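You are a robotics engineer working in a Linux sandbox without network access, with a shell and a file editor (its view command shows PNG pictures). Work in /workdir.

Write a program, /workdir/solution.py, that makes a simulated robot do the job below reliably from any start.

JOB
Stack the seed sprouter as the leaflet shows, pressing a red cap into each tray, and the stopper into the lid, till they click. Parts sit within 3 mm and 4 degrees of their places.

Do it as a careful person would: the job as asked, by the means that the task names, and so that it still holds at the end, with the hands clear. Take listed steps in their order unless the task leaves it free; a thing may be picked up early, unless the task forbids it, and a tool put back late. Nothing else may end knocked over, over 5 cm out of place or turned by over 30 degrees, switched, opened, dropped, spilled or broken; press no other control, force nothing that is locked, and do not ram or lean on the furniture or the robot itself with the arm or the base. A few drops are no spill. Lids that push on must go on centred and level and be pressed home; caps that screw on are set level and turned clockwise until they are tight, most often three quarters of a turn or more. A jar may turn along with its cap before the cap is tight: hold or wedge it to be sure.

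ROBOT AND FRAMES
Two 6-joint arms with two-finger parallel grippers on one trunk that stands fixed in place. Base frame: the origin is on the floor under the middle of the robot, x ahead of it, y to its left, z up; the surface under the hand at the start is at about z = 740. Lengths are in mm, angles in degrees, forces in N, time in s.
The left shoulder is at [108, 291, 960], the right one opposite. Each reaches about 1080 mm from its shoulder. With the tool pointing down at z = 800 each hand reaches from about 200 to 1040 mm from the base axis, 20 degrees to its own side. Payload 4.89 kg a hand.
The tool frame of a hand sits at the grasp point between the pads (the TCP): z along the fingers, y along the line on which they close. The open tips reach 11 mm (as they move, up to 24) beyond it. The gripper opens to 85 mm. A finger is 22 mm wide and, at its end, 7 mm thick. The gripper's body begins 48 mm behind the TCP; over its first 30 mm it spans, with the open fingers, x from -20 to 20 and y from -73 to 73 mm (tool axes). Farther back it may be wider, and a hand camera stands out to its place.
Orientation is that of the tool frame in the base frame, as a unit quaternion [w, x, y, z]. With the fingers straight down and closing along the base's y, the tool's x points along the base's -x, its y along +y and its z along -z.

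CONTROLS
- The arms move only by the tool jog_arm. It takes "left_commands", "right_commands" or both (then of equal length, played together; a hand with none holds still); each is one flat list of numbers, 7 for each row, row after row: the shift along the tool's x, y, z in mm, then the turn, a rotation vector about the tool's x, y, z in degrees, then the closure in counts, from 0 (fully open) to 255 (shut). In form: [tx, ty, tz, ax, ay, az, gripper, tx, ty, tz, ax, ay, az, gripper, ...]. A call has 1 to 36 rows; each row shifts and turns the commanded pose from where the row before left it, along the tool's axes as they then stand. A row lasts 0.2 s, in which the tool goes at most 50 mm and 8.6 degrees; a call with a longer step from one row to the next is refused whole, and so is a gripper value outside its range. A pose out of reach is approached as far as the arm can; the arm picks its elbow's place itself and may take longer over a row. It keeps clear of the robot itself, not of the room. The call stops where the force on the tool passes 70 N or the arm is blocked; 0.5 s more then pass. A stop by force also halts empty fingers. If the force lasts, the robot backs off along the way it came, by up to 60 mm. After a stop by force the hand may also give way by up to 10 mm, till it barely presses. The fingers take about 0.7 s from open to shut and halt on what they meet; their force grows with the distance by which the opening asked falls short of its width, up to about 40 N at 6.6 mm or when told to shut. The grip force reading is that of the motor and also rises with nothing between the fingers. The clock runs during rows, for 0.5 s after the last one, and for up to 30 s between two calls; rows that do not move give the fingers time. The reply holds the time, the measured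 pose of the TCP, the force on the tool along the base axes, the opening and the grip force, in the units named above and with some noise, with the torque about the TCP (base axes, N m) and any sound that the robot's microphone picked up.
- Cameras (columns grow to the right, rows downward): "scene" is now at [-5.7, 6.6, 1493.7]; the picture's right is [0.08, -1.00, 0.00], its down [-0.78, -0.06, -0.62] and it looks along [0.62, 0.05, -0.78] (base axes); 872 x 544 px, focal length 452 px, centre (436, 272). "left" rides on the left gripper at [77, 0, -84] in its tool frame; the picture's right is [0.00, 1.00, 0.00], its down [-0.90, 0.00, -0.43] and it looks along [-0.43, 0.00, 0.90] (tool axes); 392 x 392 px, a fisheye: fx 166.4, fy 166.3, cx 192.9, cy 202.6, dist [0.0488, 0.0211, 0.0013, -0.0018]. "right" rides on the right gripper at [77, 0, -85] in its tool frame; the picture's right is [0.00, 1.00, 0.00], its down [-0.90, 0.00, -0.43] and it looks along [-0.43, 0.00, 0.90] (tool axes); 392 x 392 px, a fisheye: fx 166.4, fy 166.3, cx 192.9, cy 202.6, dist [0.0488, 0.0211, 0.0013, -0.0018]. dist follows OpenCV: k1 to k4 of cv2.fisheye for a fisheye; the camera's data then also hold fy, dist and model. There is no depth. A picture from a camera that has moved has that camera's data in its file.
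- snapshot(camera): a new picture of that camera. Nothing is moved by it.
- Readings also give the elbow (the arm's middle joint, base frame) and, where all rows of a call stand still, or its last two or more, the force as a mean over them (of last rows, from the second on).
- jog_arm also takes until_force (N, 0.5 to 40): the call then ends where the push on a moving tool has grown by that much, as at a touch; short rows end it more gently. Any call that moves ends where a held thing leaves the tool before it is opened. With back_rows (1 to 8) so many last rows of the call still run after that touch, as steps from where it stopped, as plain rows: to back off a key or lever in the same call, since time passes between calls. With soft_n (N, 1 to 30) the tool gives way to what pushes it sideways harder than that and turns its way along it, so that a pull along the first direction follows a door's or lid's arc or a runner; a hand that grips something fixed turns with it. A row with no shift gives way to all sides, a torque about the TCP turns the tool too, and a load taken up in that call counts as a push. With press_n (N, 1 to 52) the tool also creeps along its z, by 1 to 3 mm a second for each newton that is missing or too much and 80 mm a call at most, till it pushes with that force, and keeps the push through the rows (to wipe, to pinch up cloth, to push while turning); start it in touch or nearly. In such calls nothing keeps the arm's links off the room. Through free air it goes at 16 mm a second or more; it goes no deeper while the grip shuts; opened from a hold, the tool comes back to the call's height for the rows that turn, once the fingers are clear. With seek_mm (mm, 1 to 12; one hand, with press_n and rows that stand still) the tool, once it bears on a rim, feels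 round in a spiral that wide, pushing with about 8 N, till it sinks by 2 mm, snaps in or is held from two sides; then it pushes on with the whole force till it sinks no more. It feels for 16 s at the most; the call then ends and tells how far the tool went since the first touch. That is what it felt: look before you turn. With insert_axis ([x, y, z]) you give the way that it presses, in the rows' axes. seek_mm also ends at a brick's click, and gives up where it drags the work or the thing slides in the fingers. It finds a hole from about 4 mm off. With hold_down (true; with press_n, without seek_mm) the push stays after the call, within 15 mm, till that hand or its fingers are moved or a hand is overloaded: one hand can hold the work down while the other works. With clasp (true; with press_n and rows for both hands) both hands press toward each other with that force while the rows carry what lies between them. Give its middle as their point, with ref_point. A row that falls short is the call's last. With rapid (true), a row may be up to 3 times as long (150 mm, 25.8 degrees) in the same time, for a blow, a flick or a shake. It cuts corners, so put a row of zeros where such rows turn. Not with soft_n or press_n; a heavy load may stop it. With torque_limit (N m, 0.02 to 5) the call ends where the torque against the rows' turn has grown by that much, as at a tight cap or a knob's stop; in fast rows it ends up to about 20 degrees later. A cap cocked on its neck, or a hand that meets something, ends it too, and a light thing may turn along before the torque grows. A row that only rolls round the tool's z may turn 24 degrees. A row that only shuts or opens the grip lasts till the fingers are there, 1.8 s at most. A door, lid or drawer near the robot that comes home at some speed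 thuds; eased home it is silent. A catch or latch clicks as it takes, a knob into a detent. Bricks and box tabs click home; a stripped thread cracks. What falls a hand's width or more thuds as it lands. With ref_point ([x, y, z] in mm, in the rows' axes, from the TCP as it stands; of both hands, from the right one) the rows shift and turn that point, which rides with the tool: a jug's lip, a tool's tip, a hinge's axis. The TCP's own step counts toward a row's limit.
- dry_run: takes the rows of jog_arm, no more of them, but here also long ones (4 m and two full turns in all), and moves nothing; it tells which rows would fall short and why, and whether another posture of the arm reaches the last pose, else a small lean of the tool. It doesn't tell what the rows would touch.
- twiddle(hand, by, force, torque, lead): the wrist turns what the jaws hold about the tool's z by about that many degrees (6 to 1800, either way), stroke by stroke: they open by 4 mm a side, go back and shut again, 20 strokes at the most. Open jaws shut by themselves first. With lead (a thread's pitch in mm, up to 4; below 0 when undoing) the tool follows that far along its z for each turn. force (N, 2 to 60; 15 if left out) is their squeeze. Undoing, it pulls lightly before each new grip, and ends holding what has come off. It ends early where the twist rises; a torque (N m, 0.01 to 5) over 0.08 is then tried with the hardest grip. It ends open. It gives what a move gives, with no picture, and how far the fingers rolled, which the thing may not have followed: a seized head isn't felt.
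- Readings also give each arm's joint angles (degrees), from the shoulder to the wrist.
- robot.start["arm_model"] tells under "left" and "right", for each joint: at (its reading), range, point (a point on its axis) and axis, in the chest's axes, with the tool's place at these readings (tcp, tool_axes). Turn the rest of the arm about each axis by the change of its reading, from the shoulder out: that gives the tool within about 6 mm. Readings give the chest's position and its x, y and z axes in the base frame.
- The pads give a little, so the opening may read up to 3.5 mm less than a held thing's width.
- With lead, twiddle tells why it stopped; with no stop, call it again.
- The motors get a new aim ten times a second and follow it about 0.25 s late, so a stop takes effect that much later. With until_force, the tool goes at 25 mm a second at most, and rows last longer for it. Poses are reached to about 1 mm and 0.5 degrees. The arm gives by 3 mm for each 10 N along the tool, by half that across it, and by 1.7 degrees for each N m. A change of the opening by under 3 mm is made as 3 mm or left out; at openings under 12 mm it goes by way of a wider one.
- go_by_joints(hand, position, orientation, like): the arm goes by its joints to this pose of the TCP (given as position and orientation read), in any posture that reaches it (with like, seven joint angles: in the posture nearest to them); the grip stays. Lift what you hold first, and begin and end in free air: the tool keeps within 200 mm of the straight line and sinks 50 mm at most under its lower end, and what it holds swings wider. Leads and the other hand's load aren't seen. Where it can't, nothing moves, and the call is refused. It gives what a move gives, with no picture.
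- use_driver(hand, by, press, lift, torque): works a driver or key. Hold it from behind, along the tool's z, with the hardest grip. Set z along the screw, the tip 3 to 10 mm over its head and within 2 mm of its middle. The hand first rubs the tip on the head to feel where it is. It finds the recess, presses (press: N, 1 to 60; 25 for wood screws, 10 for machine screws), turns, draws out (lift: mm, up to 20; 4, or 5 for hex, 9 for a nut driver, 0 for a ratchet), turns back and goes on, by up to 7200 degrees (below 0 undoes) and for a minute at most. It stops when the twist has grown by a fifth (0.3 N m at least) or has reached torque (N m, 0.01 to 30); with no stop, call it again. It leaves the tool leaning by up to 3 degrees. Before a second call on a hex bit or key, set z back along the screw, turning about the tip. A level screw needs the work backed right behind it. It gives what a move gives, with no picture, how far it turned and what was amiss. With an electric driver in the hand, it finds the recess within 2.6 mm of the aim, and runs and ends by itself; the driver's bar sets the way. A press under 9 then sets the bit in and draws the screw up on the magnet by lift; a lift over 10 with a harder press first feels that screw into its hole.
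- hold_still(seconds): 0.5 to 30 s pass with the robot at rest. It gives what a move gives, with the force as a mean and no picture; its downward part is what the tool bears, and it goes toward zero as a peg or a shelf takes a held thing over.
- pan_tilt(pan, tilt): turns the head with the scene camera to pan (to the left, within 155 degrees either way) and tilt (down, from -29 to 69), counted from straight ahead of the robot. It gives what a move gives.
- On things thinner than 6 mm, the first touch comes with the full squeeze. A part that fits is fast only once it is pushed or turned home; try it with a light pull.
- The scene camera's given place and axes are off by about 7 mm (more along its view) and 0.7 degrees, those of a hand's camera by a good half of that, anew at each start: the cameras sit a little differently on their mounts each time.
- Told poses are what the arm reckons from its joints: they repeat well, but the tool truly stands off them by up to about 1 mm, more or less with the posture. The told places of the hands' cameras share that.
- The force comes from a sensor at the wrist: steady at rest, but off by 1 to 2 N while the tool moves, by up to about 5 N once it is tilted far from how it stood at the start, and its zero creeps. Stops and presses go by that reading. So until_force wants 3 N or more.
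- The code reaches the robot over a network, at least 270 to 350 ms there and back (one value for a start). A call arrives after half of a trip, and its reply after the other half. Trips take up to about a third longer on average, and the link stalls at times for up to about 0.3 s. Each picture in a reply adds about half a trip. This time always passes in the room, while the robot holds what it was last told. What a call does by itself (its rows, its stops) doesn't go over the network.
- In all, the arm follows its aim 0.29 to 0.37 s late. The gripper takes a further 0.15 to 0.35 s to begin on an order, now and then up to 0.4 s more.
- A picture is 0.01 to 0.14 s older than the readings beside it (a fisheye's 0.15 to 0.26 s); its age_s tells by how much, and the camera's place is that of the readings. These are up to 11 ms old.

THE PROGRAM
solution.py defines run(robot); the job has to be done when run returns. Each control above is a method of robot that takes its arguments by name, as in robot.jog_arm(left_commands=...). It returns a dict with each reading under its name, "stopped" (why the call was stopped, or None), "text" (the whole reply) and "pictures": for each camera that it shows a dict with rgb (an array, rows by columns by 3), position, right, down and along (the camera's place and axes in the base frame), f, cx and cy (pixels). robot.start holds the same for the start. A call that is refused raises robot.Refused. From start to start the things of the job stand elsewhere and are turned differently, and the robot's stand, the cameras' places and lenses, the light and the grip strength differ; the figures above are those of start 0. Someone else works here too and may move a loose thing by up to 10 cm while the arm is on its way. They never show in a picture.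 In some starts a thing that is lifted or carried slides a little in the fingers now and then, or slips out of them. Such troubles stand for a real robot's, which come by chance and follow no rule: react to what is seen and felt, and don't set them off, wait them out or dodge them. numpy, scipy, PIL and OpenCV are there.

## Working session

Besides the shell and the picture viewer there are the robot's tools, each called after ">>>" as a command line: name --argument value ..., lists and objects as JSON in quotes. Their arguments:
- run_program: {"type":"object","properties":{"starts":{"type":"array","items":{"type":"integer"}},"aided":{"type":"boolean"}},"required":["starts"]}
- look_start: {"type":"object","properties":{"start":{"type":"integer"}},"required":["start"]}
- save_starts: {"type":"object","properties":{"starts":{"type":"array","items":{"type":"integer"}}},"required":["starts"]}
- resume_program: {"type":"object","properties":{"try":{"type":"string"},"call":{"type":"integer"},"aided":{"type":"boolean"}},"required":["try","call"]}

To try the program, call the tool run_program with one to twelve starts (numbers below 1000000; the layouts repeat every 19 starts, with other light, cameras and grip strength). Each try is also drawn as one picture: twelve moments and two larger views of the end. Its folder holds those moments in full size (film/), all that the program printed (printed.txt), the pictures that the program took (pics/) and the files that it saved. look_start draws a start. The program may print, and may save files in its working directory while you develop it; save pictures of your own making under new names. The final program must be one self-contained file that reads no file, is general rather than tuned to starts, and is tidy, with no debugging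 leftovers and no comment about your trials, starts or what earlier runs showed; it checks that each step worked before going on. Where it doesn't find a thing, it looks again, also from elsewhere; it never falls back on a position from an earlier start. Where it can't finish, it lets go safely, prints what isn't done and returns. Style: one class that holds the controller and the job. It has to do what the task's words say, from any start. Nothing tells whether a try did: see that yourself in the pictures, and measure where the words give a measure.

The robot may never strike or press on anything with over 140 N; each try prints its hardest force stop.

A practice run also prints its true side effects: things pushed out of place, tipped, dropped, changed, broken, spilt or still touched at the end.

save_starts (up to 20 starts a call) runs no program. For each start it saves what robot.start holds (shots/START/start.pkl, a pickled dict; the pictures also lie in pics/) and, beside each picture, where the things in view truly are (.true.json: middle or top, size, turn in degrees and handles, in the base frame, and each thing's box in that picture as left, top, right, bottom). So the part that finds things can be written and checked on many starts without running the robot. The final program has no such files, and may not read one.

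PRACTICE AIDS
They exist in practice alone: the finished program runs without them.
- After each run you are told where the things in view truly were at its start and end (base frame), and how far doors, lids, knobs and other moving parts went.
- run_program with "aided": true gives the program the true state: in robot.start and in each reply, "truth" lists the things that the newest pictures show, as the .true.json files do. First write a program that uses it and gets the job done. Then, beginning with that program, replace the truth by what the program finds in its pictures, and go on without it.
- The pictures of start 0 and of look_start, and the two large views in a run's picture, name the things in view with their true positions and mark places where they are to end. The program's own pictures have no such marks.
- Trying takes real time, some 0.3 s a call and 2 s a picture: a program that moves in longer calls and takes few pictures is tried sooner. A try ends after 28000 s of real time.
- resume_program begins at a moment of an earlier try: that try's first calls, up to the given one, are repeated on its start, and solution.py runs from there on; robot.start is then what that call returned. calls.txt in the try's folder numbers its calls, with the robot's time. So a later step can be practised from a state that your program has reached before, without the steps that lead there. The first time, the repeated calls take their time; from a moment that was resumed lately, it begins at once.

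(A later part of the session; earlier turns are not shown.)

```bash
cd /workdir && wc -l dev/sol.py && sed -n 1,400p dev/sol.py
```

```text
894 dev/sol.py
"""Stacks the seed sprouter: on the bowl three trays, each with its cap, then the lid with its stopper."""
from itertools import product
from types import SimpleNamespace as Item

import cv2
import numpy as np
from scipy.optimize import least_squares
from scipy.spatial.transform import Rotation

TABLE = 740.0
UP = np.array([0.0, 0.0, 1.0])
PARK = {'left': (560, 380, 1120), 'right': (560, -280, 1120)}
ARM_BASE = {'left': (60, 420), 'right': (60, -420)}
CAMERA = np.array([77.0, 0.0, -84.0])
TIPS = 24.3
SHUT = 255

# The order that the leaflet shows.
STEPS = ('green tray', 'cap', 'orange tray', 'cap', 'yellow tray', 'cap', 'lid', 'stopper')

# Every part is round. Heights count from its underside.
#   rings: (radius, height) of its outline       solids: (inner radius, outer radius, top) as an obstacle
#   floor: where a stray part lies on it         rise, socket: where the next large or small part sits
#   grip: height of the TCP when it is taken     rim: the TCP's distance from its axis
#   opening: closure before the grasp            widths: openings that mean it is held
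#   entry: how far it sinks into its seat        rests: tilts in which it can lie
TRAY = dict(small=False, radius=61, height=36, rings=((56, 1), (61, 9), (61, 36)),
            solids=((58, 61, 36), (-99, 61, 11), (-99, 4, 22)), floor=11, rise=29, socket=11,
            grip=40, rim=58.7, opening=170, widths=(1.8, 9), entry=7)
KINDS = {
    'bowl': Item(colour='white', small=False, radius=61, height=42, rings=((61, 0), (61, 42)),
                 solids=((-99, 61, 42),), floor=3, rise=35),
    'green tray': Item(colour='green', **TRAY),
    'orange tray': Item(colour='orange', **TRAY),
    'yellow tray': Item(colour='yellow', **TRAY),
    'lid': Item(colour='white', small=False, radius=60, height=27, rings=((60, 9), (60.5, 10), (18, 27)),
                solids=((-99, 61, 10), (-99, 18, 27)), floor=10, socket=19,
                grip=38, rim=0, opening=80, widths=(32, 39), entry=7),
    'cap': Item(colour='red', small=True, radius=7.8, height=17, rings=((7.8, 0), (7.8, 17)),
                solids=((-99, 10, 17),), grip=30, waist=8.5, opening=150, widths=(12, 19), entry=11,
                rests=(0, 90, 180)),
    'stopper': Item(colour='blue', small=True, radius=13.5, height=21, rings=((7.5, 0), (13.5, 8), (13.5, 21)),
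                    solids=((-99, 15, 24),), grip=35, waist=14.5, opening=110, widths=(18, 30), entry=8,
                    rests=(0, 53, 90, 180)),
}
DETENT = 1.2

# Hue, its spread and the least saturation of each colour.
HUES = {'red': (355, 16, 0.22), 'orange': (23, 12, 0.35), 'yellow': (49, 13, 0.3),
        'green': (115, 35, 0.2), 'blue': (214, 18, 0.4)}

# How far a fit may shift (mm) and turn (degrees) a part along and about x, y and z.
FLAT = (30, 30, 0, 0, 0, 0)
LEVEL = (30, 30, 10, 0, 0, 0)
ASKEW = (30, 30, 30, 15, 15, 0)


class Sprouter:
    """Finds the parts, stacks them with whichever hand is nearer and checks every step."""

    def __init__(self, robot):
        self.robot = robot
        self.state = dict(robot.start)
        self.hand = 'left'
        self.closure = {hand: 0 for hand in PARK}
        self.mount = {camera: np.zeros(6) for camera in ('scene', *PARK)}
        self.load = None
        self.clicks = 0
        self.loose = []
        self.walls = []
        self.stack = []
        self.centre = None
        self.bowl_axis = {}
        self.todo = list(STEPS)
        self.doubts = []

    # ------------------------------------------------------------------ geometry

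    @staticmethod
    def down(yaw=0.0, lean=0.0):
        """Tool axes with the fingers down, turned by yaw and leaning about the closing line."""
        return Rotation.from_euler('ZY', [yaw, 180 + lean], degrees=True).as_matrix()

    @staticmethod
    def frame(axis):
        side = np.cross(axis, [0, 1, 0] if abs(axis[1]) < 0.9 else [1, 0, 0])
        side /= np.linalg.norm(side)
        return np.array([side, np.cross(axis, side), axis]).T

    @staticmethod
    def apart(a, b):
        return float(np.hypot(a[0] - b[0], a[1] - b[1]))

    @staticmethod
    def tilt(part):
        return float(np.degrees(np.arccos(np.clip(part.axis[2], -1, 1))))

    def circles(self, part, rings, count):
        turn = np.linspace(0, 2 * np.pi, count, endpoint=False)
        local = np.concatenate([np.c_[r * np.cos(turn), r * np.sin(turn), np.full(count, h)] for r, h in rings])
        return part.base + local @ self.frame(part.axis).T

    def shell(self, part, count=24):
        return self.circles(part, KINDS[part.kind].rings, count)

    def middle(self, part):
        return part.base + part.axis * KINDS[part.kind].height / 2

    def underside(self, part):
        return self.shell(part)[:, 2].min() if KINDS[part.kind].small else part.base[2]

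    def resting(self, kind, place, floor, axis=UP):
        """A part with its middle over a place and its lowest point on a floor."""
        part = Item(kind=kind, base=np.array([*place[:2], 0.0]) - axis * KINDS[kind].height / 2, axis=axis)
        part.base[2] += floor - self.underside(part)
        return part

    def top(self):
        """The uppermost large part of the stack, where it ought to be."""
        return self.resting(self.stack[-1], self.centre, TABLE + sum(KINDS[kind].rise for kind in self.stack[:-1]))

    def roof(self):
        return self.top().base[2] + KINDS[self.stack[-1]].height if self.stack else TABLE + KINDS['bowl'].height

    def hand_points(self, width):
        """The outline of the hand in the tool frame."""
        half = width / 2
        fingers = ((11, half, TIPS), (11, half + 7, TIPS), (11, half + 14, 18), (14, half + 20, -3),
                   (16, half + 27, -24), (16, min(half + 48, 70), -50), (20, 73, -63), (20, 73, -80))
        points = [(side_x * x, side_y * y, z) for x, y, z in fingers for side_x in (-1, 0, 1) for side_y in (-1, 1)]
        points += product((-54, 62, 98), (-22, 0, 22), (-79, -110))
        points += [(46 * np.cos(a), 46 * np.sin(a), z) for a in np.arange(12) * np.pi / 6 for z in (-90, -160, -230)]
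        return np.array(points, float)

    def body(self):
        """The outline of the working hand and its load in the tool frame."""
        if self.load:
            return np.vstack([self.hand_points(self.width()), self.shell(self.load)])
        return self.hand_points(85 - self.closure[self.hand] / 3)

    def obstacles(self):
        """Rows of x, y, inner radius, outer radius, top and how much the side recedes with height."""
        rows = [(0, 0, -99, 9999, TABLE, 0), *self.walls]
        for part in self.loose + ([self.top()] if self.stack else []):
            rows += [(*self.middle(part)[:2], inner, outer, self.underside(part) + top, 0)
                     for inner, outer, top in KINDS[part.kind].solids]
        return np.array(rows, float)

    @staticmethod
    def clearance(points, obstacles):
        """Room round some points. Heights are known well, so a gap above a thing counts for more."""
        x, y, inner, outer, top, recedes = obstacles.T[..., None]
        distance = np.hypot(points[:, 0] - x, points[:, 1] - y)
        beside = np.maximum(inner - distance, distance - outer) + recedes * (points[:, 2] - TABLE)
        above = points[:, 2] - top
        return float(np.maximum(beside, np.where(above > 0, 10, 1) * above).min())

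    # ------------------------------------------------------------------ motion

    def call(self, control, **arguments):
        reply = getattr(self.robot, control)(**arguments)
        self.state.update(reply)
        self.clicks += any(sound in str(reply.get('heard')) for sound in ('snap', 'click'))
        return reply

    def pose(self):
        w, x, y, z = self.state[self.hand + '_orientation']
        return np.array(self.state[self.hand + '_position'], float), Rotation.from_quat([x, y, z, w]).as_matrix()

    def width(self):
        return self.state[self.hand + '_gripper_width']

    def force(self):
        return np.array(self.state[self.hand + '_force'], float)

    def commands(self, rows):
        return {self.hand + '_commands': [float(v) for row in rows for v in (*row, self.closure[self.hand])]}

    def jog(self, rows, **options):
        """Play rows and return why they were stopped; a lost load or a hard stop ends the attempt."""
        stopped = self.call('jog_arm', **self.commands(rows), **options)['stopped'] or ''
        if self.load and self.width() < KINDS[self.load.kind].widths[0]:
            kind, self.load = self.load.kind, None
            raise RuntimeError(f'the {kind} slipped out of the fingers')
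        if 'its limit' in stopped or 'blocked' in stopped:
            raise RuntimeError(stopped)
        return stopped

    def rows(self, position, axes, step):
        """A straight way from the present pose to another."""
        start, start_axes = self.pose()
        turn = Rotation.from_matrix(start_axes.T @ axes).as_rotvec(degrees=True)
        count = int(max(np.linalg.norm(position - start) / step, np.linalg.norm(turn) / 8)) + 1
        return [[*((position - start) / count @ start_axes
                   @ Rotation.from_rotvec(turn * i / count, degrees=True).as_matrix()), *(turn / count)]
                for i in range(count)]

    def move(self, position, axes, within=3.0):
        position = np.array(position, float)
        for _ in range(4):
            self.jog(self.rows(position, axes, 25 if self.load else 45)[:35] + [np.zeros(6)])
            miss = self.pose()[0] - position
            if np.hypot(*miss[:2]) < within and abs(miss[2]) < within + 1:
                return
        if np.linalg.norm(miss) > 5:
            raise RuntimeError(f'the {self.hand} hand does not reach {position.round()}')

    def shift(self, vector, count, **options):
        return self.jog([[*(np.array(vector) / count @ self.pose()[1]), 0, 0, 0]] * count, **options)

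    def touch(self, depth, force=4):
        """Sink slowly by some depth at most and tell whether something was met."""
        return 'changed by' in self.shift(-depth * UP, min(int(depth) + 1, 36), until_force=force)

    def grip(self, *closures):
        for closure in closures:
            self.closure[self.hand] = closure
            self.jog([np.zeros(6)])

    def reaches(self, position, axes):
        return 'short' not in self.robot.dry_run(**self.commands(self.rows(position, axes, 100)))['text']

    def free_level(self, poses, level):
        """The lowest height from a level up at which the hand is clear in all of these poses."""
        points = np.vstack([[*position[:2], 0] + self.body() @ axes.T for position, axes in poses])
        obstacles = self.obstacles()
        while level < 1040 and self.clearance(points + (level - 10) * UP, obstacles) < 15:
            level += 10
        return level

    def over_all(self, axes):
        """The height of the TCP at which hand and load pass over the stack."""
        return self.roof() + 22 - (self.body() @ axes.T)[:, 2].min()

    def travel(self, position, axes, within=3.0):
        """Go up as far as needed, across, and down to a pose."""
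        start, start_axes = self.pose()
        position = np.array(position, float)
        turn = Rotation.from_matrix(start_axes.T @ axes).as_rotvec()
        way = [(start + share * (position - start), start_axes @ Rotation.from_rotvec(share * turn).as_matrix())
               for share in np.linspace(0, 1, 9)]
        level = min(start[2], position[2])
        if self.apart(start, position) > 110:
            level = max(level, self.over_all(start_axes), self.over_all(axes))
        level = self.free_level(way, level)
        if start[2] < level - 3:
            self.move([*start[:2], level], start_axes)
        if position[2] < level - 3:
            self.move([*position[:2], level], axes)
        self.move(position, axes, within)

    def park(self):
        if np.linalg.norm(self.pose()[0] - PARK[self.hand]) > 10:
            self.travel(PARK[self.hand], self.down(), within=5)

    def use(self, hand):
        if hand != self.hand:
            self.park()
            self.hand = hand

    # ------------------------------------------------------------------ seeing

    def look(self, camera=None):
        """A new picture, balanced on the grey of the table."""
        camera = camera or self.hand
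        raw = self.call('snapshot', camera=camera)['pictures'][camera]
        rgb = raw['rgb'].astype(np.float32)
        high, low = rgb.max(2), rgb.min(2)
        table = rgb[(high > 40) & (high < 130) & (high - low < 0.3 * high)]
        grey = np.median(table, axis=0) if len(table) else np.full(3, 80, np.float32)
        rgb *= 1 + (grey.mean() / grey - 1) * np.clip((255 - low[..., None]) / 80, 0, 1)
        hand = None if camera == 'scene' else (*self.pose(), self.width(), self.load)
        return Item(camera=camera, raw=raw, hand=hand, hue=cv2.cvtColor(rgb, cv2.COLOR_RGB2HSV)[..., 0],
                    high=rgb.max(2), low=rgb.min(2), grey=float(grey.mean()), tints={})

    @staticmethod
    def tint(picture, colour):
        """How strongly each pixel shows a colour, and a soft mask of it."""
        if colour not in picture.tints:
            chroma = picture.high - picture.low
            if colour == 'white':
                strength = np.maximum(picture.low - np.maximum(chroma - 20, 0), 0)
                needed = 1.2 * picture.grey + 40
            else:
                hue, spread, least = HUES[colour]
                off = np.abs((picture.hue - hue + 180) % 360 - 180)
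                strength = chroma * np.clip((spread - off) / 6 + 0.5, 0, 1)
                needed = least * (picture.high + 20)
            picture.tints[colour] = strength, np.clip(2 * strength / needed - 1.5, 0, 1)
        return picture.tints[colour]

    def eye(self, picture):
        """The camera's place and axes, corrected for how it sits on its mount."""
        mount = self.mount[picture.camera]
        axes = np.array([picture.raw[key] for key in ('right', 'down', 'along')], float).T
        return (picture.raw['position'] + axes @ mount[:3],
                axes @ Rotation.from_rotvec(mount[3:], degrees=True).as_matrix())

    def project(self, picture, points):
        position, axes = self.eye(picture)
        local, raw = (points - position) @ axes, picture.raw
        radius = np.hypot(local[..., 0], local[..., 1]) + 1e-9
        angle = np.minimum(np.arctan2(radius, local[..., 2]), 1.55)
        if raw.get('model') == 'fisheye':
            spread = angle * np.polyval([*raw['dist'][::-1], 1], angle ** 2)
        else:
            spread = np.tan(angle)
        focal = [raw['f'], raw.get('fy', raw['f'])]
        return local[..., :2] * (spread / radius)[..., None] * focal + [raw['cx'], raw['cy']]

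    @staticmethod
    def sample(image, pixels):
        pixels = pixels.astype(np.float32)
        return cv2.remap(image.astype(np.float32), pixels[..., 0], pixels[..., 1], cv2.INTER_LINEAR)

    def visible(self, picture, points, kind):
        """Which points lie in the picture, hidden neither by the hand nor by another part in it."""
        pixels = self.project(picture, points)
        size = np.array(picture.hue.shape[::-1])
        seen = ((pixels > 4) & (pixels < size - 5)).all(1)
        if picture.hand is None:
            return seen
        position, axes, width, load = picture.hand
        eye = self.eye(picture)[0]
        length = np.linalg.norm(points - eye, axis=1, keepdims=True)
        steps = np.minimum(np.arange(40, 220, 3.0)[:, None, None], length - 3)
        x, y, z = np.moveaxis((eye + steps * (points - eye) / length - position) @ axes, -1, 0)
        outside, tips = np.abs(y) - width / 2, np.interp(width, [28, 42, 64, 85], [26, 24, 20, 13])
        hidden = (np.abs(x) < 13) & (z < tips) & (outside > -0.5) & (outside < 12 + 0.6 * (tips - z))
        hidden |= (np.abs(x) < 25) & ((z < -42) | (z < -20) & (outside > -8))
        if load and load.kind != kind:
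            middle, shape = self.middle(load), KINDS[load.kind]
            hidden |= ((np.hypot(x - middle[0], y - middle[1]) < shape.radius + 3)
                       & (np.abs(z - middle[2]) < shape.height / 2 + 5))
        return seen & ~hidden.any(0) & (np.linalg.norm(pixels - size / 2, axis=1) < size[1] / 2)

    def outline(self, picture, part):
        """The visible points of a part's silhouette, their pixels and the outward normals there."""
        points = self.shell(part, 96)
        rays = points - self.eye(picture)[0]
        local = rays @ self.frame(rays.mean(0) / np.linalg.norm(rays.mean(0)))
        flat = 1000 * local[:, :2] / local[:, 2:]
        hull = cv2.convexHull(flat.astype(np.float32), returnPoints=False).ravel()
        hull = np.append(hull, hull[0])
        run = np.append(0, np.cumsum(np.linalg.norm(np.diff(flat[hull], axis=0), axis=1)))
        evenly = np.linspace(0, run[-1], 72, endpoint=False)
        points = np.array([np.interp(evenly, run, column) for column in points[hull].T]).T
        pixels = self.project(picture, points)
        normals = (np.roll(pixels, -1, 0) - np.roll(pixels, 1, 0))[:, ::-1] * [1, -1]
        normals *= np.sign(np.sum(normals * (pixels - pixels.mean(0))))
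        normals /= np.linalg.norm(normals, axis=1, keepdims=True) + 1e-9
        seen = self.visible(picture, points, part.kind)
        return points[seen], pixels[seen], normals[seen]

    def edges(self, picture, part, reach):
        """Where the part's colour really ends, within some pixels of its expected silhouette."""
        points, pixels, normals = self.outline(picture, part)
        found = np.zeros(len(points), bool)
        if len(points):
            steps = np.arange(-reach - 2, reach + 2.01, 0.25)
            lines = pixels[:, None] + steps[:, None] * normals[:, None]
            strength, mask = (self.sample(image, lines) for image in self.tint(picture, KINDS[part.kind].colour))
            if 'tray' in part.kind:
                # A brightly lit rim loses its hue.
                glare = self.sample(picture.high, lines) - 1.2 * picture.grey
                strength, mask = 0.5 * strength + np.maximum(glare, 0), np.maximum(mask, glare / 100)
            between = steps[1:] - 0.125
            ends = (mask[:, :-1] >= 0.5) & (mask[:, 1:] < 0.5) & (np.abs(between) <= reach)
            outermost = between[::-1][np.argmax(ends[:, ::-1], axis=1)]
            fall = np.maximum(-np.diff(strength, axis=1), 0) ** 2 + 1e-9
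            fall *= np.abs(between - outermost[:, None] + 0.3) < 1.8
            pixels = pixels + (fall @ between / fall.sum(1))[:, None] * normals
            found = ends.any(1)
        return Item(picture=picture, offsets=points[found] - self.middle(part), pixels=pixels[found],
                    normals=normals[found], seen=len(points))

    def fit(self, pictures, part, play, reaches=(8, 4, 2.5), mount_play=(0,) * 6, guides=None):
        """Move a part, and if asked the camera on its mount, till its silhouette fits the pictures.

        The result's match is the share of the silhouette that lies on an edge. Guides tell where
        to look for the edges at first in each picture.
        """
        camera, mount = pictures[0].camera, self.mount[pictures[0].camera]
        start, fitted = self.middle(part), Item(kind=part.kind, base=part.base, axis=part.axis)
        scale = np.array([*play, *mount_play, 0.5], float)
        free, change = scale > 0, np.zeros(13)

        def apply(values):
            change[free] = values * scale[free]
            self.mount[camera] = mount + change[6:12]
            turn = Rotation.from_rotvec(change[3:6], degrees=True).as_matrix()
            fitted.axis = turn @ part.axis
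            fitted.base = start + change[:3] - fitted.axis * KINDS[part.kind].height / 2
            return turn

        def misses(values):
            turn = apply(values) @ turned.T
            return np.concatenate([
                np.sum((view.pixels - self.project(view.picture, self.middle(fitted) + view.offsets @ turn.T))
                       * view.normals, axis=1) for view in views]) - change[12]
```

```bash
cd /workdir && sed -n 400,900p dev/sol.py
```

```text
                       * view.normals, axis=1) for view in views]) - change[12]

        def cost(values):
            miss = misses(values) * 6 / reach
            return np.append(np.sign(miss) * np.sqrt(np.log1p(miss ** 2)), 0.5 * values)

        best = np.zeros(free.sum())
        for reach in reaches:
            turned = apply(best)
            views = [self.edges(picture, guide, reach)
                     for picture, guide in zip(pictures, guides or [fitted] * len(pictures))]
            best, guides = least_squares(cost, best, max_nfev=15, x_scale='jac').x, None
        seen = max(sum(view.seen for view in views), 25 * len(pictures))
        fitted.match = float(np.exp(-(misses(best) / 0.8) ** 2).sum() / seen)
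        return fitted

    def plane(self, picture, height, near, within, cell):
        """A grid on a level plane, round a place or over the whole table, and its pixels."""
        low, high = ((230, -620), (1100, 750)) if near is None else (near[:2] - within, near[:2] + within)
        x, y = np.meshgrid(*(np.arange(a, b, cell) for a, b in zip(low, high)), indexing='ij')
        points = np.stack([x, y, np.full_like(x, height)], axis=-1)
        return points, self.project(picture, points)

    def spots(self, picture, kind, floor, near=None, within=0):
        """Patches of a part's colour and size on a floor, best first."""
        shape = KINDS[kind]
        cell, radius = (2.0 if shape.small else 4.0), shape.radius
        height = floor + (10 if kind == 'lid' else 0.6 * shape.height)
        points, pixels = self.plane(picture, height, near, within + radius + 30, cell)
        mask = self.sample(self.tint(picture, shape.colour)[1], pixels)
        busy = self.sample((picture.high > 1.2 * picture.grey + 50)
                           | (picture.high - picture.low > 0.35 * (picture.high + 20)), pixels)

        def mean(image, inner, outer):
            span = np.arange(-int(outer / cell) - 1, int(outer / cell) + 2) * cell
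            distance = np.hypot(span[:, None], span)
            kernel = np.clip(np.minimum(outer - distance, distance - inner) / cell + 0.5, 0, 1)
            return cv2.filter2D(image, -1, (kernel / kernel.sum()).astype(np.float32), borderType=cv2.BORDER_CONSTANT)

        score = mean(mask, -cell, radius + 2) - mean(mask, radius + 8, radius + 22)
        crowd = mean(busy, radius + 10, radius + 28)
        if near is not None:
            score[np.linalg.norm(points[..., :2] - near[:2], axis=-1) > within] = 0
        count, labels = cv2.connectedComponents((score > 0.35).astype(np.uint8))
        found = []
        for label in range(1, count):
            peak = (labels == label) & (score > score[labels == label].max() - 0.1)
            found.append(self.resting(kind, points[peak].mean(0), floor))
            found[-1].score, found[-1].crowd = score[peak].max(), crowd[peak].mean()
        return sorted(found, key=lambda spot: spot.crowd - spot.score)[:20 if shape.small else 5]

    def shade(self, picture, part, inner, outer):
        """The brightness of the darkest bit of one ring (radius, height) against that of another."""
        dark, light = (self.sample(picture.high, self.project(picture, self.circles(part, rings, 12))[None])
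                       for rings in ([(share * inner[0], inner[1]) for share in (0.4, 1)], [outer]))
        return float(np.percentile(dark, 15) / (np.median(light) + 1))

    def sightings(self, picture, kind, near=None, within=0, floors=(TABLE,)):
        """The parts of a kind that a picture shows, on the table or on other parts."""
        if KINDS[kind].small:
            parts = [self.bedded(picture, spot) for spot in self.spots(picture, kind, TABLE, near, within)]
            return [part for part in parts if part]
        for floor in floors:
            parts = [self.fit([picture], spot, FLAT if floor == TABLE else ASKEW)
                     for spot in self.spots(picture, kind, floor, near, within) if spot.crowd < 0.5]
            parts = [part for part in parts if part.match > 0.55 and TABLE - 15 < part.base[2] < self.roof() + 30]
            if KINDS[kind].colour == 'white':
                # Only the lid has a dark bore.
                parts = [part for part in parts if (self.shade(picture, part, (5, 27), (25, 10)) < 0.62) == (kind == 'lid')]
            if parts:
                return [max(parts, key=lambda part: part.match)]
        return []

    def bedded(self, picture, spot):
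        """Follow the line of sight to a small part down to what it lies on."""
        eye = self.eye(picture)[0]
        ray = self.middle(spot) - eye
        beds = ([self.top()] if self.stack else []) + [part for part in self.loose if not KINDS[part.kind].small]
        for bed in beds:
            floor = bed.base[2] + KINDS[bed.kind].floor
            place = eye + ray * (floor + KINDS[spot.kind].height / 2 - eye[2]) / ray[2]
            if self.apart(place, bed.base) < 58 and spot.crowd > 0.4:
                return self.resting(spot.kind, place, floor)
        behind_wall = any(self.apart(spot.base, wall) < wall[3] for wall in self.walls)
        return spot if spot.score - 0.7 * spot.crowd > 0.45 and not behind_wall else None

    def refind(self, picture, part, within):
        """The best fit of a part where it was last seen or near there, in the same posture."""
        guesses = [part] + [self.resting(part.kind, spot.base, self.underside(part), part.axis)
                            for spot in self.spots(picture, part.kind, self.underside(part), self.middle(part), within)[:3]]
        return max((self.fit([picture], guess, FLAT) for guess in guesses), key=lambda fitted: fitted.match)

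    def notice(self, picture, near=None, within=0, missing=None):
        """Note the loose parts that a picture shows; a missing one is also sought on top of others."""
        for kind in KINDS:
            if kind in self.todo or not self.stack:
                floors = TABLE + np.array([0, 10, 50, 90]) if kind == missing else (TABLE,)
                parts = [part for part in self.sightings(picture, kind, near, within, floors)
                         if min(self.apart(part.base, base) for base in ARM_BASE.values()) < 1060]
                self.loose = parts + [old for old in self.loose if old.kind != kind
                                      or all(self.apart(old.base, part.base) > 45 for part in parts)]

    def find_leaflet(self, picture):
        """Take the white area that is far wider than any part for a wall that leans back."""
        points, pixels = self.plane(picture, TABLE, None, 0, 6.0)
        white = (self.sample(self.tint(picture, 'white')[1], pixels) > 0.5) & (points[..., 0] > 700)
        count, labels, boxes, _ = cv2.connectedComponentsWithStats(white.astype(np.uint8))
        wide = np.isin(labels, [i for i in range(1, count) if boxes[i, cv2.CC_STAT_WIDTH] * 6 > 300])
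        foot = [points[np.argmax(wide[:, i]), i] for i in range(0, wide.shape[1], 4) if wide[:, i].any()]
        self.walls = [(x + back, y, -99, 30, TABLE + 270, 0.25) for x, y, _ in foot for back in range(25, 300, 45)]

    def search(self, kind):
        """Look with the head, then with the hands from one place after another, till a part shows."""
        views = [(hand, PARK[hand]) for hand in PARK]
        views += [(hand, (x, side * y, 1030)) for y in (80, 330) for x in (720, 480)
                  for hand, side in (('left', 1), ('right', -1))]
        self.park()
        self.notice(self.look('scene'), missing=kind)
        for hand, position in views:
            if any(part.kind == kind for part in self.loose):
                return
            self.use(hand)
            self.closure[hand] = 0
            self.travel(position, self.down())
            self.notice(self.look(), np.array(position, float), 450, missing=kind)

    def recall(self, kind):
        """The part of a kind to go for: one that lies on another first, else the nearest to the stack."""
        if all(part.kind != kind for part in self.loose):
            self.search(kind)
        parts = [part for part in self.loose if part.kind == kind]
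        if not parts:
            raise RuntimeError(f'no {kind} is to be seen')
        if len(parts) > 1 and KINDS[kind].small:
            parts.sort(key=lambda part: (self.underside(part) < TABLE + 5, self.apart(part.base, self.centre)))
        return parts[0]

    def forget(self, part):
        self.loose = [other for other in self.loose
                      if other.kind != part.kind or self.apart(self.middle(other), self.middle(part)) > 12]

    def view(self, place, level, axes):
        """A picture with the TCP over a place, as low as there is room for from a level up."""
        self.travel([*place[:2], self.free_level([(place, axes)], level)], axes)
        return self.look()

    def examine(self, guess):
        """Find from three sides how a part lies that does not simply stand on the table."""
        shape, place, floor = KINDS[guess.kind], self.middle(guess), self.underside(guess)
        pictures = [self.view(place + offset, floor + (75 if shape.small else 130), self.down())
                    for offset in ((0, 0, 0), (35, 65, 0), (35, -65, 0))]
        if not shape.small:
            return self.fit(pictures, guess, ASKEW, reaches=(14, 8, 4, 2.5))
        axes = [Rotation.from_euler('yz', [tilt, turn], degrees=True).apply(UP)
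                for tilt in shape.rests for turn in (range(0, 360, 45) if tilt % 180 else [0])]
        part = max((self.fit(pictures, self.resting(guess.kind, place, floor, axis), (10, 10, 5, 0, 0, 30))
                    for axis in axes), key=lambda fitted: fitted.match)
        if part.kind == 'cap' and self.closed_end(pictures, part) < 0:
            part.base, part.axis = part.base + shape.height * part.axis, -part.axis
        return part

    def closed_end(self, pictures, cap):
        """Above zero if the pictures show the cap's top closed and its underside hollow."""
        vote = 0.0
        for picture, (side, height) in product(pictures, ((1, KINDS['cap'].height), (-1, 0))):
            sight = self.eye(picture)[0] - self.middle(cap)
            facing = side * cap.axis @ sight / np.linalg.norm(sight)
            if facing > 0.25:
                vote += side * facing * (self.shade(picture, cap, (2.5, height), (6, height)) - 0.75)
        return vote

    def stands(self, picture, part):
        """Whether a part plainly stands upright on the table."""
        shape = KINDS[part.kind]
        if self.tilt(part) > 1 or part.base[2] > TABLE + 1:
            return False
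        if not shape.small:
            return part.match > 0.6
        face = [(share * shape.radius, shape.height) for share in (0.55, 0.7)]
        return part.match > 0.75 and self.shade(picture, part, *face) > 0.75

    def sight_stack(self, axes, aside=(0, 0, 0)):
        """Look straight down on the stack and note where its top is."""
        for extra in (0, 0, 80, 0):
            place = self.top().base - axes @ (CAMERA + aside)
            picture = self.view(place, self.over_all(axes) + extra, axes)
            seen = self.refind(picture, self.top(), 150)
            if seen.match > 0.5:
                moved, self.centre = self.apart(seen.base, self.centre), seen.base[:2]
                if moved < 12 and not extra:
                    return picture
        raise RuntimeError('the stack is not where it was')

    def calibrate(self):
        """Find how the hand's camera sits on its mount from views of the bowl, and the bowl's axis."""
        for _ in range(3):
            pictures, guides = [], []
            for yaw, height, aside in ((0, 190, 77), (-90, 90, 77), (90, 90, 77), (0, 90, 77), (0, 90, 30)):
                axes = self.down(yaw)
                pictures.append(self.view(self.top().base - aside * axes[:, 0], TABLE + height, axes))
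                spots = self.spots(pictures[-1], 'bowl', TABLE, self.top().base, 130)
                fits = [self.fit(pictures[-1:], spot, LEVEL, reaches=(14, 6, 2.5)) for spot in spots]
                fits = [bowl for bowl in fits if bowl.match > 0.5 and self.shade(pictures[-1], bowl, (5, 27), (25, 10)) > 0.62]
                if not fits:
                    break
                guides.append(min(fits, key=lambda bowl: self.apart(bowl.base, self.centre)))
                if len(guides) == 1:
                    self.centre = guides[0].base[:2]
            else:
                self.mount[self.hand] = np.zeros(6)
                bowl = self.fit(pictures, self.top(), FLAT, (8, 8, 4, 2.5), (5, 5, 8, 1, 1, 1), guides)
                if bowl.match > 0.75:
                    self.centre = self.bowl_axis[self.hand] = bowl.base[:2]
                    return
                self.mount[self.hand] = np.zeros(6)
        raise RuntimeError(f'the {self.hand} camera does not make out the bowl')

    # ------------------------------------------------------------------ taking and setting down

    def grasps(self, part):
        """Ways to take a part: a cost, the pose, and the lean of the hand when it sets the part down."""
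        shape = KINDS[part.kind]
        if not shape.small:
            level = Rotation.align_vectors([part.axis], [UP])[0].as_matrix()
            for yaw, side in product(range(-90, 91, 10), (-1, 1)):
                axes = level @ self.down(yaw)
                position = part.base + shape.grip * part.axis + side * shape.rim * axes[:, 1]
                yield 0.04 * abs(yaw) + 0.02 * self.apart(position, self.centre), position, axes, 0
            return
        upright, lying = self.tilt(part) < 20, 20 < self.tilt(part) < 160
        heading = np.degrees(np.arctan2(part.axis[1], part.axis[0]))
        yaws = [yaw for yaw in heading + 90 * np.arange(-3, 4) if abs(yaw) < 100] if lying else range(-90, 91, 10)
        waist = part.base + shape.waist * part.axis
        for yaw in yaws:
            along = part.axis @ self.down(yaw)
            turn = np.clip(np.degrees(np.arctan2(along[0], -along[2])), -90, 90)
            ways = [(10 * (not upright) + 0.2 * abs(lean) + 0.4 * abs(offset), lean, lean, offset)
                    for lean, offset in product((0, -15, 15), (0, -5, 5))]
            if not upright and abs(along[1]) < 0.2:
                # Lean against the turn by half of it, so that the hand stays off the table on both sides.
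                deeper = max(shape.radius - 9, 0)
                ways += [(0, -way / 2, way / 2, -np.sign(way) * deeper) for way in ([turn] if lying else [90, -90])]
            for cost, lean, last_lean, offset in ways:
                gap = (shape.grip - TIPS if upright else 1.7) + 11 * abs(np.sin(np.radians(lean)))
                tips = np.array([*waist[:2], self.underside(part) + gap]) + offset * self.down(yaw)[:, 0]
                axes = self.down(yaw, lean)
                yield cost + 0.03 * abs(yaw), tips - TIPS * axes[:, 2], axes, last_lean

    def choose_grasp(self, part):
        body, obstacles = self.body(), self.obstacles()
        rated = [(self.clearance(position + body @ axes.T, obstacles), cost, position, axes, lean)
                 for cost, position, axes, lean in self.grasps(part)]
        rated = sorted((way for way in rated if way[0] > 0.5), key=lambda way: way[1] - min(way[0], 15))
        for _, _, position, axes, lean in rated[:40]:
            if self.reaches(position, axes):
                return position, axes, lean
        raise RuntimeError(f'there is no room to take the {part.kind}')

    def locate(self, kind):
        """Bring the nearer hand over a part and find how it lies."""
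        guess = self.recall(kind)
        self.use(min(ARM_BASE, key=lambda hand: self.apart(guess.base, ARM_BASE[hand])))
        self.closure[self.hand] = KINDS[kind].opening
        place = self.middle(guess)
        picture = self.view(place, self.underside(guess) + (80 if KINDS[kind].small else 100), self.down())
        self.forget(guess)
        self.notice(picture, place, 220)
        near = [part for part in self.loose if part.kind == kind and self.apart(part.base, place) < 45]
        if not near and (KINDS[kind].small or not self.spots(picture, kind, self.underside(guess), place, 45)):
            raise RuntimeError(f'the {kind} is not where it was')
        part = self.refind(picture, min(near, key=lambda part: self.apart(part.base, place), default=guess), 12 if near else 45)
        if not self.stands(picture, part):
            part = self.examine(part)
        if part.match < 0.45:
            raise RuntimeError(f'it is not clear how the {kind} lies')
        return part

    def pick(self, part):
        """Take a part after a last look at it; returns the hand's axes for setting it down."""
        shape = KINDS[part.kind]
        self.forget(part)
        try:
            position, axes, lean = self.choose_grasp(part)
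            self.travel(position + 35 * UP, axes)
            picture = self.look()
            seen = self.refind(picture, part, 12)
            if seen.match < 0.45 or self.apart(seen.base, part.base) > 5:
                self.notice(picture, part.base, 220)
                raise RuntimeError(f'the {part.kind} has moved')
            position = position + seen.base - part.base
            self.move(position + 30 * UP, axes, within=0.6)
            if self.touch(self.pose()[0][2] - position[2], force=8) and self.pose()[0][2] > position[2] + 3:
                raise RuntimeError(f'the fingers met something above the {part.kind}')
            self.grip(SHUT)
            if not shape.widths[0] < self.width() < shape.widths[1]:
                raise RuntimeError(f'the fingers missed the {part.kind}')
        except RuntimeError:
            self.loose.append(part)
            raise
        position, held_axes = self.pose()
        self.load = Item(kind=part.kind, base=(seen.base - position) @ held_axes, axis=seen.axis @ held_axes)
        # The fingers centre what they close on, and turn a tray square to them.
        if shape.small:
            self.load.base[1] -= self.middle(self.load)[1]
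        elif shape.rim:
            self.load.base[:2] = 0, np.sign(self.load.base[1]) * shape.rim
        else:
            self.load.base[1] = 0
        axes_then = self.down(np.degrees(np.arctan2(-axes[0, 1], axes[1, 1])), lean)
        self.move([*position[:2], max(self.over_all(axes), position[2] + 25)], axes)
        return axes_then

    def release(self):
        """Open gently and rise straight up."""
        shape, self.load = KINDS[self.load.kind], None
        self.grip(*range(232, shape.opening, -16)[:3 * (not shape.small and shape.rim > 0)], shape.opening)
        position, axes = self.pose()
        self.move(position + 35 * UP, axes)

    def set_aside(self, axes):
        """Set the load down on a free stretch of the table."""
        position, obstacles = self.pose()[0], self.obstacles()[1:]
        places = [self.centre + offset for offset in product(range(-210, 151, 30), range(-330, 331, 30))]
        places = [place for place in places if place[0] > 360 and 380 < self.apart(place, ARM_BASE[self.hand]) < 760]
        place = max(places, key=lambda place: min(self.clearance(np.array([[*place, TABLE]]), obstacles), 150)
                    - 0.1 * self.apart(place, position))
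        part = self.resting(self.load.kind, place, TABLE, axes @ self.load.axis)
        self.travel(part.base - axes @ self.load.base + 18 * UP, axes)
        self.touch(30)
        self.release()
        self.loose.insert(0, self.resting(part.kind, place, TABLE))

    # ------------------------------------------------------------------ the job

    def aim(self):
        """Where the next large part belongs: on the stack's top, as near the bowl's axis as its play allows."""
        offset = self.bowl_axis[self.hand] - self.centre
        if np.linalg.norm(offset) > 4.5:
            self.bowl_axis = {hand: axis - offset for hand, axis in self.bowl_axis.items()}
            return self.centre
        return self.centre + offset * min(1, 0.8 / (np.linalg.norm(offset) + 1e-9))

    def check_load(self, picture):
        """Allow for the load having slid in the fingers."""
        position, axes = self.pose()
        held = Item(kind=self.load.kind, base=position + axes @ self.load.base, axis=axes @ self.load.axis)
        small = KINDS[held.kind].small
        seen = self.fit([picture], held, (0, 0, 6, 0, 0, 0) if small else (3, 3, 6, 0, 0, 0))
        slide = seen.base - held.base
        if seen.match > 0.35:
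            slide[:2] *= np.linalg.norm(slide[:2]) > 3
            slide[2] *= slide[2] < -2
            self.load.base = self.load.base + slide @ axes

    def put_in(self, axes):
        """Lower the load into its seat on the stack and let go."""
        shape, below = KINDS[self.load.kind], KINDS[self.stack[-1]]
        for attempt in range(3):
            self.check_load(self.sight_stack(axes))
            if shape.small:
                seat = np.append(self.centre, self.top().base[2] + below.socket + DETENT)
            else:
                seat = np.append(self.aim(), self.top().base[2] + below.rise)
            position = seat - axes @ self.load.base
            self.move([*position[:2], self.pose()[0][2]], axes)
            self.move(position + (shape.entry + 10) * UP, axes, within=0.3)
            met = self.touch(shape.entry + 18)
            if met and self.pose()[0][2] > position[2] + shape.entry / 2 and (shape.small or attempt):
                self.jog([np.zeros(6)] * 5, press_n=9, seek_mm=5, insert_axis=[float(v) for v in -UP @ axes])
            if met and self.pose()[0][2] < position[2] + shape.entry / 2:
                return self.release()
            self.move([*self.pose()[0][:2], self.over_all(axes)], axes)
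        raise RuntimeError(f'the {self.load.kind} does not go into its seat')

    def press(self, kind, axes, clicks):
        """Press a small part home with the shut fingertips, giving way sideways, till it clicks."""
        top = self.top()
        position = top.base + (KINDS[top.kind].socket + DETENT + KINDS[kind].height + TIPS) * UP
        self.closure[self.hand] = 246
        self.travel(position + 25 * UP, axes)
        self.move(position + 12 * UP, axes, within=0.4)
        zero = self.force()
        if self.touch(18) and self.pose()[0][2] < position[2] + 6:
            way = np.zeros(3)
            for _ in range(18):
                force = self.force() - zero
                if force[2] > (12 if self.clicks > clicks else 54):
                    break
                step = np.append(np.clip(0.15 * force[:2], -0.6, 0.6), -2.5)
                self.shift(step, 2)
                way += step
            self.shift(-way, 4)
        self.move([*self.pose()[0][:2], self.over_all(axes)], axes)

    def press_home(self, kind, axes, clicks):
        """Press till the click is heard, looking each time whether the part is in the middle of the stack."""
        for _ in range(3):
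            self.press(kind, axes, clicks)
            picture = self.sight_stack(axes)
            top = self.top()
            seen = self.refind(picture, self.resting(kind, self.centre, top.base[2] + KINDS[top.kind].socket), 6)
            if seen.match < 0.35 or self.apart(seen.base, self.centre) > 4:
                raise RuntimeError(f'the {kind} is not in its seat')
            if self.clicks > clicks:
                return picture
        self.doubts.append(f'no click was heard from the {kind} on the {self.stack[-1]}')
        return picture

    def check_top(self, axes, picture=None):
        """See from two sides that the stack's top sits level and fully down; else it is to be laid anew."""
        pictures = [picture or self.sight_stack(axes)]
        for side in (1, -1):
            place = self.top().base - axes @ (CAMERA + [-20, 40 * side, 0])
            pictures.append(self.view(place, self.over_all(axes), axes))
            seen = self.fit(pictures, self.top(), ASKEW)
            if seen.match > 0.6 and self.tilt(seen) < 2.5 and seen.base[2] < self.top().base[2] + 2.5:
                return
        if seen.match > 0.6:
            self.todo.insert(0, self.stack.pop())
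            self.loose.insert(0, seen)
            raise RuntimeError(f'the {seen.kind} does not sit level')

    def add(self, kind):
        """One try at the next step. A small part that has fallen over is first stood up."""
        part = self.locate(kind)
        axes = self.pick(part)
        if KINDS[kind].small and self.tilt(part) > 20:
            return self.set_aside(self.down(np.degrees(np.arctan2(axes[0, 1], axes[1, 1]))) @ self.down().T @ axes)
        clicks, picture = self.clicks, None
        self.put_in(axes)
        axes = self.down(np.degrees(np.arctan2(-axes[0, 1], axes[1, 1])))
        if KINDS[kind].small:
            picture = self.press_home(kind, axes, clicks)
        else:
            self.stack.append(kind)
        self.todo.pop(0)
        self.check_top(axes, picture)

    def recover(self):
        """Empty the hand, lift it and look round for what has moved or fallen."""
        if self.load:
            self.set_aside(self.down(0, np.degrees(np.arctan2(self.load.axis[0], -self.load.axis[2])).clip(-45, 45)))
        if self.todo:
            self.grip(min(self.closure[self.hand], KINDS[self.todo[0]].opening))
        position, axes = self.pose()
        self.move([*position[:2], max(position[2], self.roof() + 130)], axes)
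        self.closure[self.hand] = 0
        self.move(self.pose()[0], self.down())
        if self.stack and self.todo:
            self.notice(self.look(), position, 300, missing=self.todo[0])

    def begin(self):
        """Park both hands, survey the table and calibrate both cameras on the bowl."""
        for self.hand in PARK:
            self.park()
        picture = self.look('scene')
        self.find_leaflet(picture)
        self.notice(picture)
        bowl = self.recall('bowl')
        self.forget(bowl)
        self.stack, self.centre = ['bowl'], bowl.base[:2]
        try:
            for hand in PARK:
                self.use(hand)
                self.calibrate()
        except RuntimeError:
            self.stack = []
            raise

    def run(self):
        tries = 0
        while self.todo and tries < 12:
            left, tries = len(self.todo), tries + 1
            try:
                self.add(self.todo[0]) if self.stack else self.begin()
            except (RuntimeError, self.robot.Refused) as trouble:
                print('Trying again:', trouble)
                self.safely(self.recover)
            if len(self.todo) < left:
                tries = 0
        self.safely(self.park)
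        for doubt in self.doubts:
            print('Not sure:', doubt)
        print('Not done: ' + ', '.join(self.todo) if self.todo else 'The sprouter is stacked.')

    def safely(self, action):
        for _ in range(2):
            try:
                return action()
            except (RuntimeError, self.robot.Refused) as trouble:
                print('Trouble:', trouble)


def run(robot):
    Sprouter(robot).run()
```

```bash
cd /workdir && cat dev/trace.py; ls runs | tail -8
```

```text
import pickle, traceback
np.set_printoptions(precision=1, suppress=True, linewidth=200)
LOG = open('log.txt', 'w', buffering=1)
def say(*a): print(*a, file=LOG)
def brief(v):
    if isinstance(v, Item):
        if hasattr(v, 'raw'): return 'pic'
        return f"<{v.kind} {v.base} ax {np.round(v.axis, 2).tolist()} m {getattr(v, 'match', 0):.2f}>"
    if isinstance(v, np.ndarray) and v.shape == (3, 3):
        return f"R(yaw {np.degrees(np.arctan2(-v[0, 1], v[1, 1])):.0f} lean {np.degrees(np.arcsin(-v[2, 0])):.0f})"
    if isinstance(v, (tuple, list)): return '(' + ', '.join(brief(x) for x in v) + ')'
    if isinstance(v, float): return f'{v:.2f}'
    return str(v)
class Traced(Sprouter):
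    def __init__(s, robot):
        super().__init__(robot); s.log = []; s.tag = ['start']; s.truth = {}
    def call(s, control, **k):
        r = super().call(control, **k)
        if r.get('heard'): say('   HEARD', r['heard'], s.state['t'], s.tag[-1])
        if r.get('stopped') and 'changed by' not in r['stopped']: say('   STOP', r['stopped'][:160])
        if control == 'snapshot':
            s.log.append(dict(tag='/'.join(s.tag[1:]) + ' ' + (s.todo or ['-'])[0], cam=k['camera'], pic=r['pictures'][k['camera']], truth=r.get('truth'), mount=s.mount[k['camera']].copy(), load=s.load and dict(vars(s.load)), stack=list(s.stack), centre=s.centre, **{q: s.state[q] for q in s.state if q.startswith(('left_', 'right_'))}))
        if s.tag[-1] == 'press' and control == 'jog_arm': say('      p', s.pose()[0], s.force())
        return r
    def true(s, kind, near):
        T = [t for t in s.state.get('truth') or [] if kind.split()[0] in t['name']]
        if not T: return 'true ?'
        t = min(T, key=lambda t: np.linalg.norm(np.array(t['centre']) - near))
        return f"true {t['centre']} tilt {t['tilt']} {t['foot_top_z']}"
    def save(s): pickle.dump(s.log, open('log.pkl', 'wb'))
def wrap(name):
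    f = getattr(Sprouter, name)
    def g(s, *a, **k):
        own = name not in ('touch', 'stands', 'closed_end', 'aim', 'check_load')
        if own: s.tag.append(name)
        try: r = f(s, *a, **k)
        except RuntimeError as e:
            say(f"{s.state['t']:6.1f} {name} RAISED {e}"); raise
        finally:
            if own: s.tag.pop()
        extra = ''
        if name in ('locate', 'examine'): extra = s.true(r.kind, r.base)
        if name == 'stands': extra = f'shade {s.shade(a[0], a[1], *[(x * KINDS[a[1].kind].radius, KINDS[a[1].kind].height) for x in (0.55, 0.7)]):.2f}'
        if name == 'touch': extra = f'at {s.pose()[0]} F {s.force()}'
        if name == 'calibrate': extra = f'{s.mount[s.hand]} {s.centre}'
        if name in ('sight_stack', 'check_top', 'press_home'): extra = f'centre {s.centre} ' + s.true(s.stack[-1], s.top().base)
        if name in ('pick', 'check_load'):
            p, R = s.pose(); extra = f'w {s.width()} load {brief(s.load)} is {p + R @ s.load.base} ' + s.true(s.load.kind, p)
        if name == 'choose_grasp': extra = f'clear {s.clearance(r[0] + s.body() @ r[1].T, s.obstacles()):.0f}'
        say(f"{s.state['t']:6.1f} #{len(s.log) - 1} {s.hand[0]} {name}{brief(a)} -> {brief(r)} {extra}")
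        return r
    setattr(Traced, name, g)
for n in 'calibrate search locate examine closed_end stands choose_grasp pick touch set_aside aim check_load sight_stack put_in press press_home check_top recover'.split(): wrap(n)
_fit = Sprouter.fit
def fit(s, pictures, part, play, *a, **k):
    r = _fit(s, pictures, part, play, *a, **k)
    if len(pictures) > 1 and s.tag[-1] in ('check_top', 'calibrate', 'examine'): say('      fit', len(pictures), brief(r), f'tilt {s.tilt(r):.1f}')
    return r
Traced.fit = fit
def run(robot):
    s = Traced(robot)
    try: s.run()
    finally: s.save()
010_start9
011_start11
012_start11
013_start2
014_start2
015_start0
016_start0
016_start12
```

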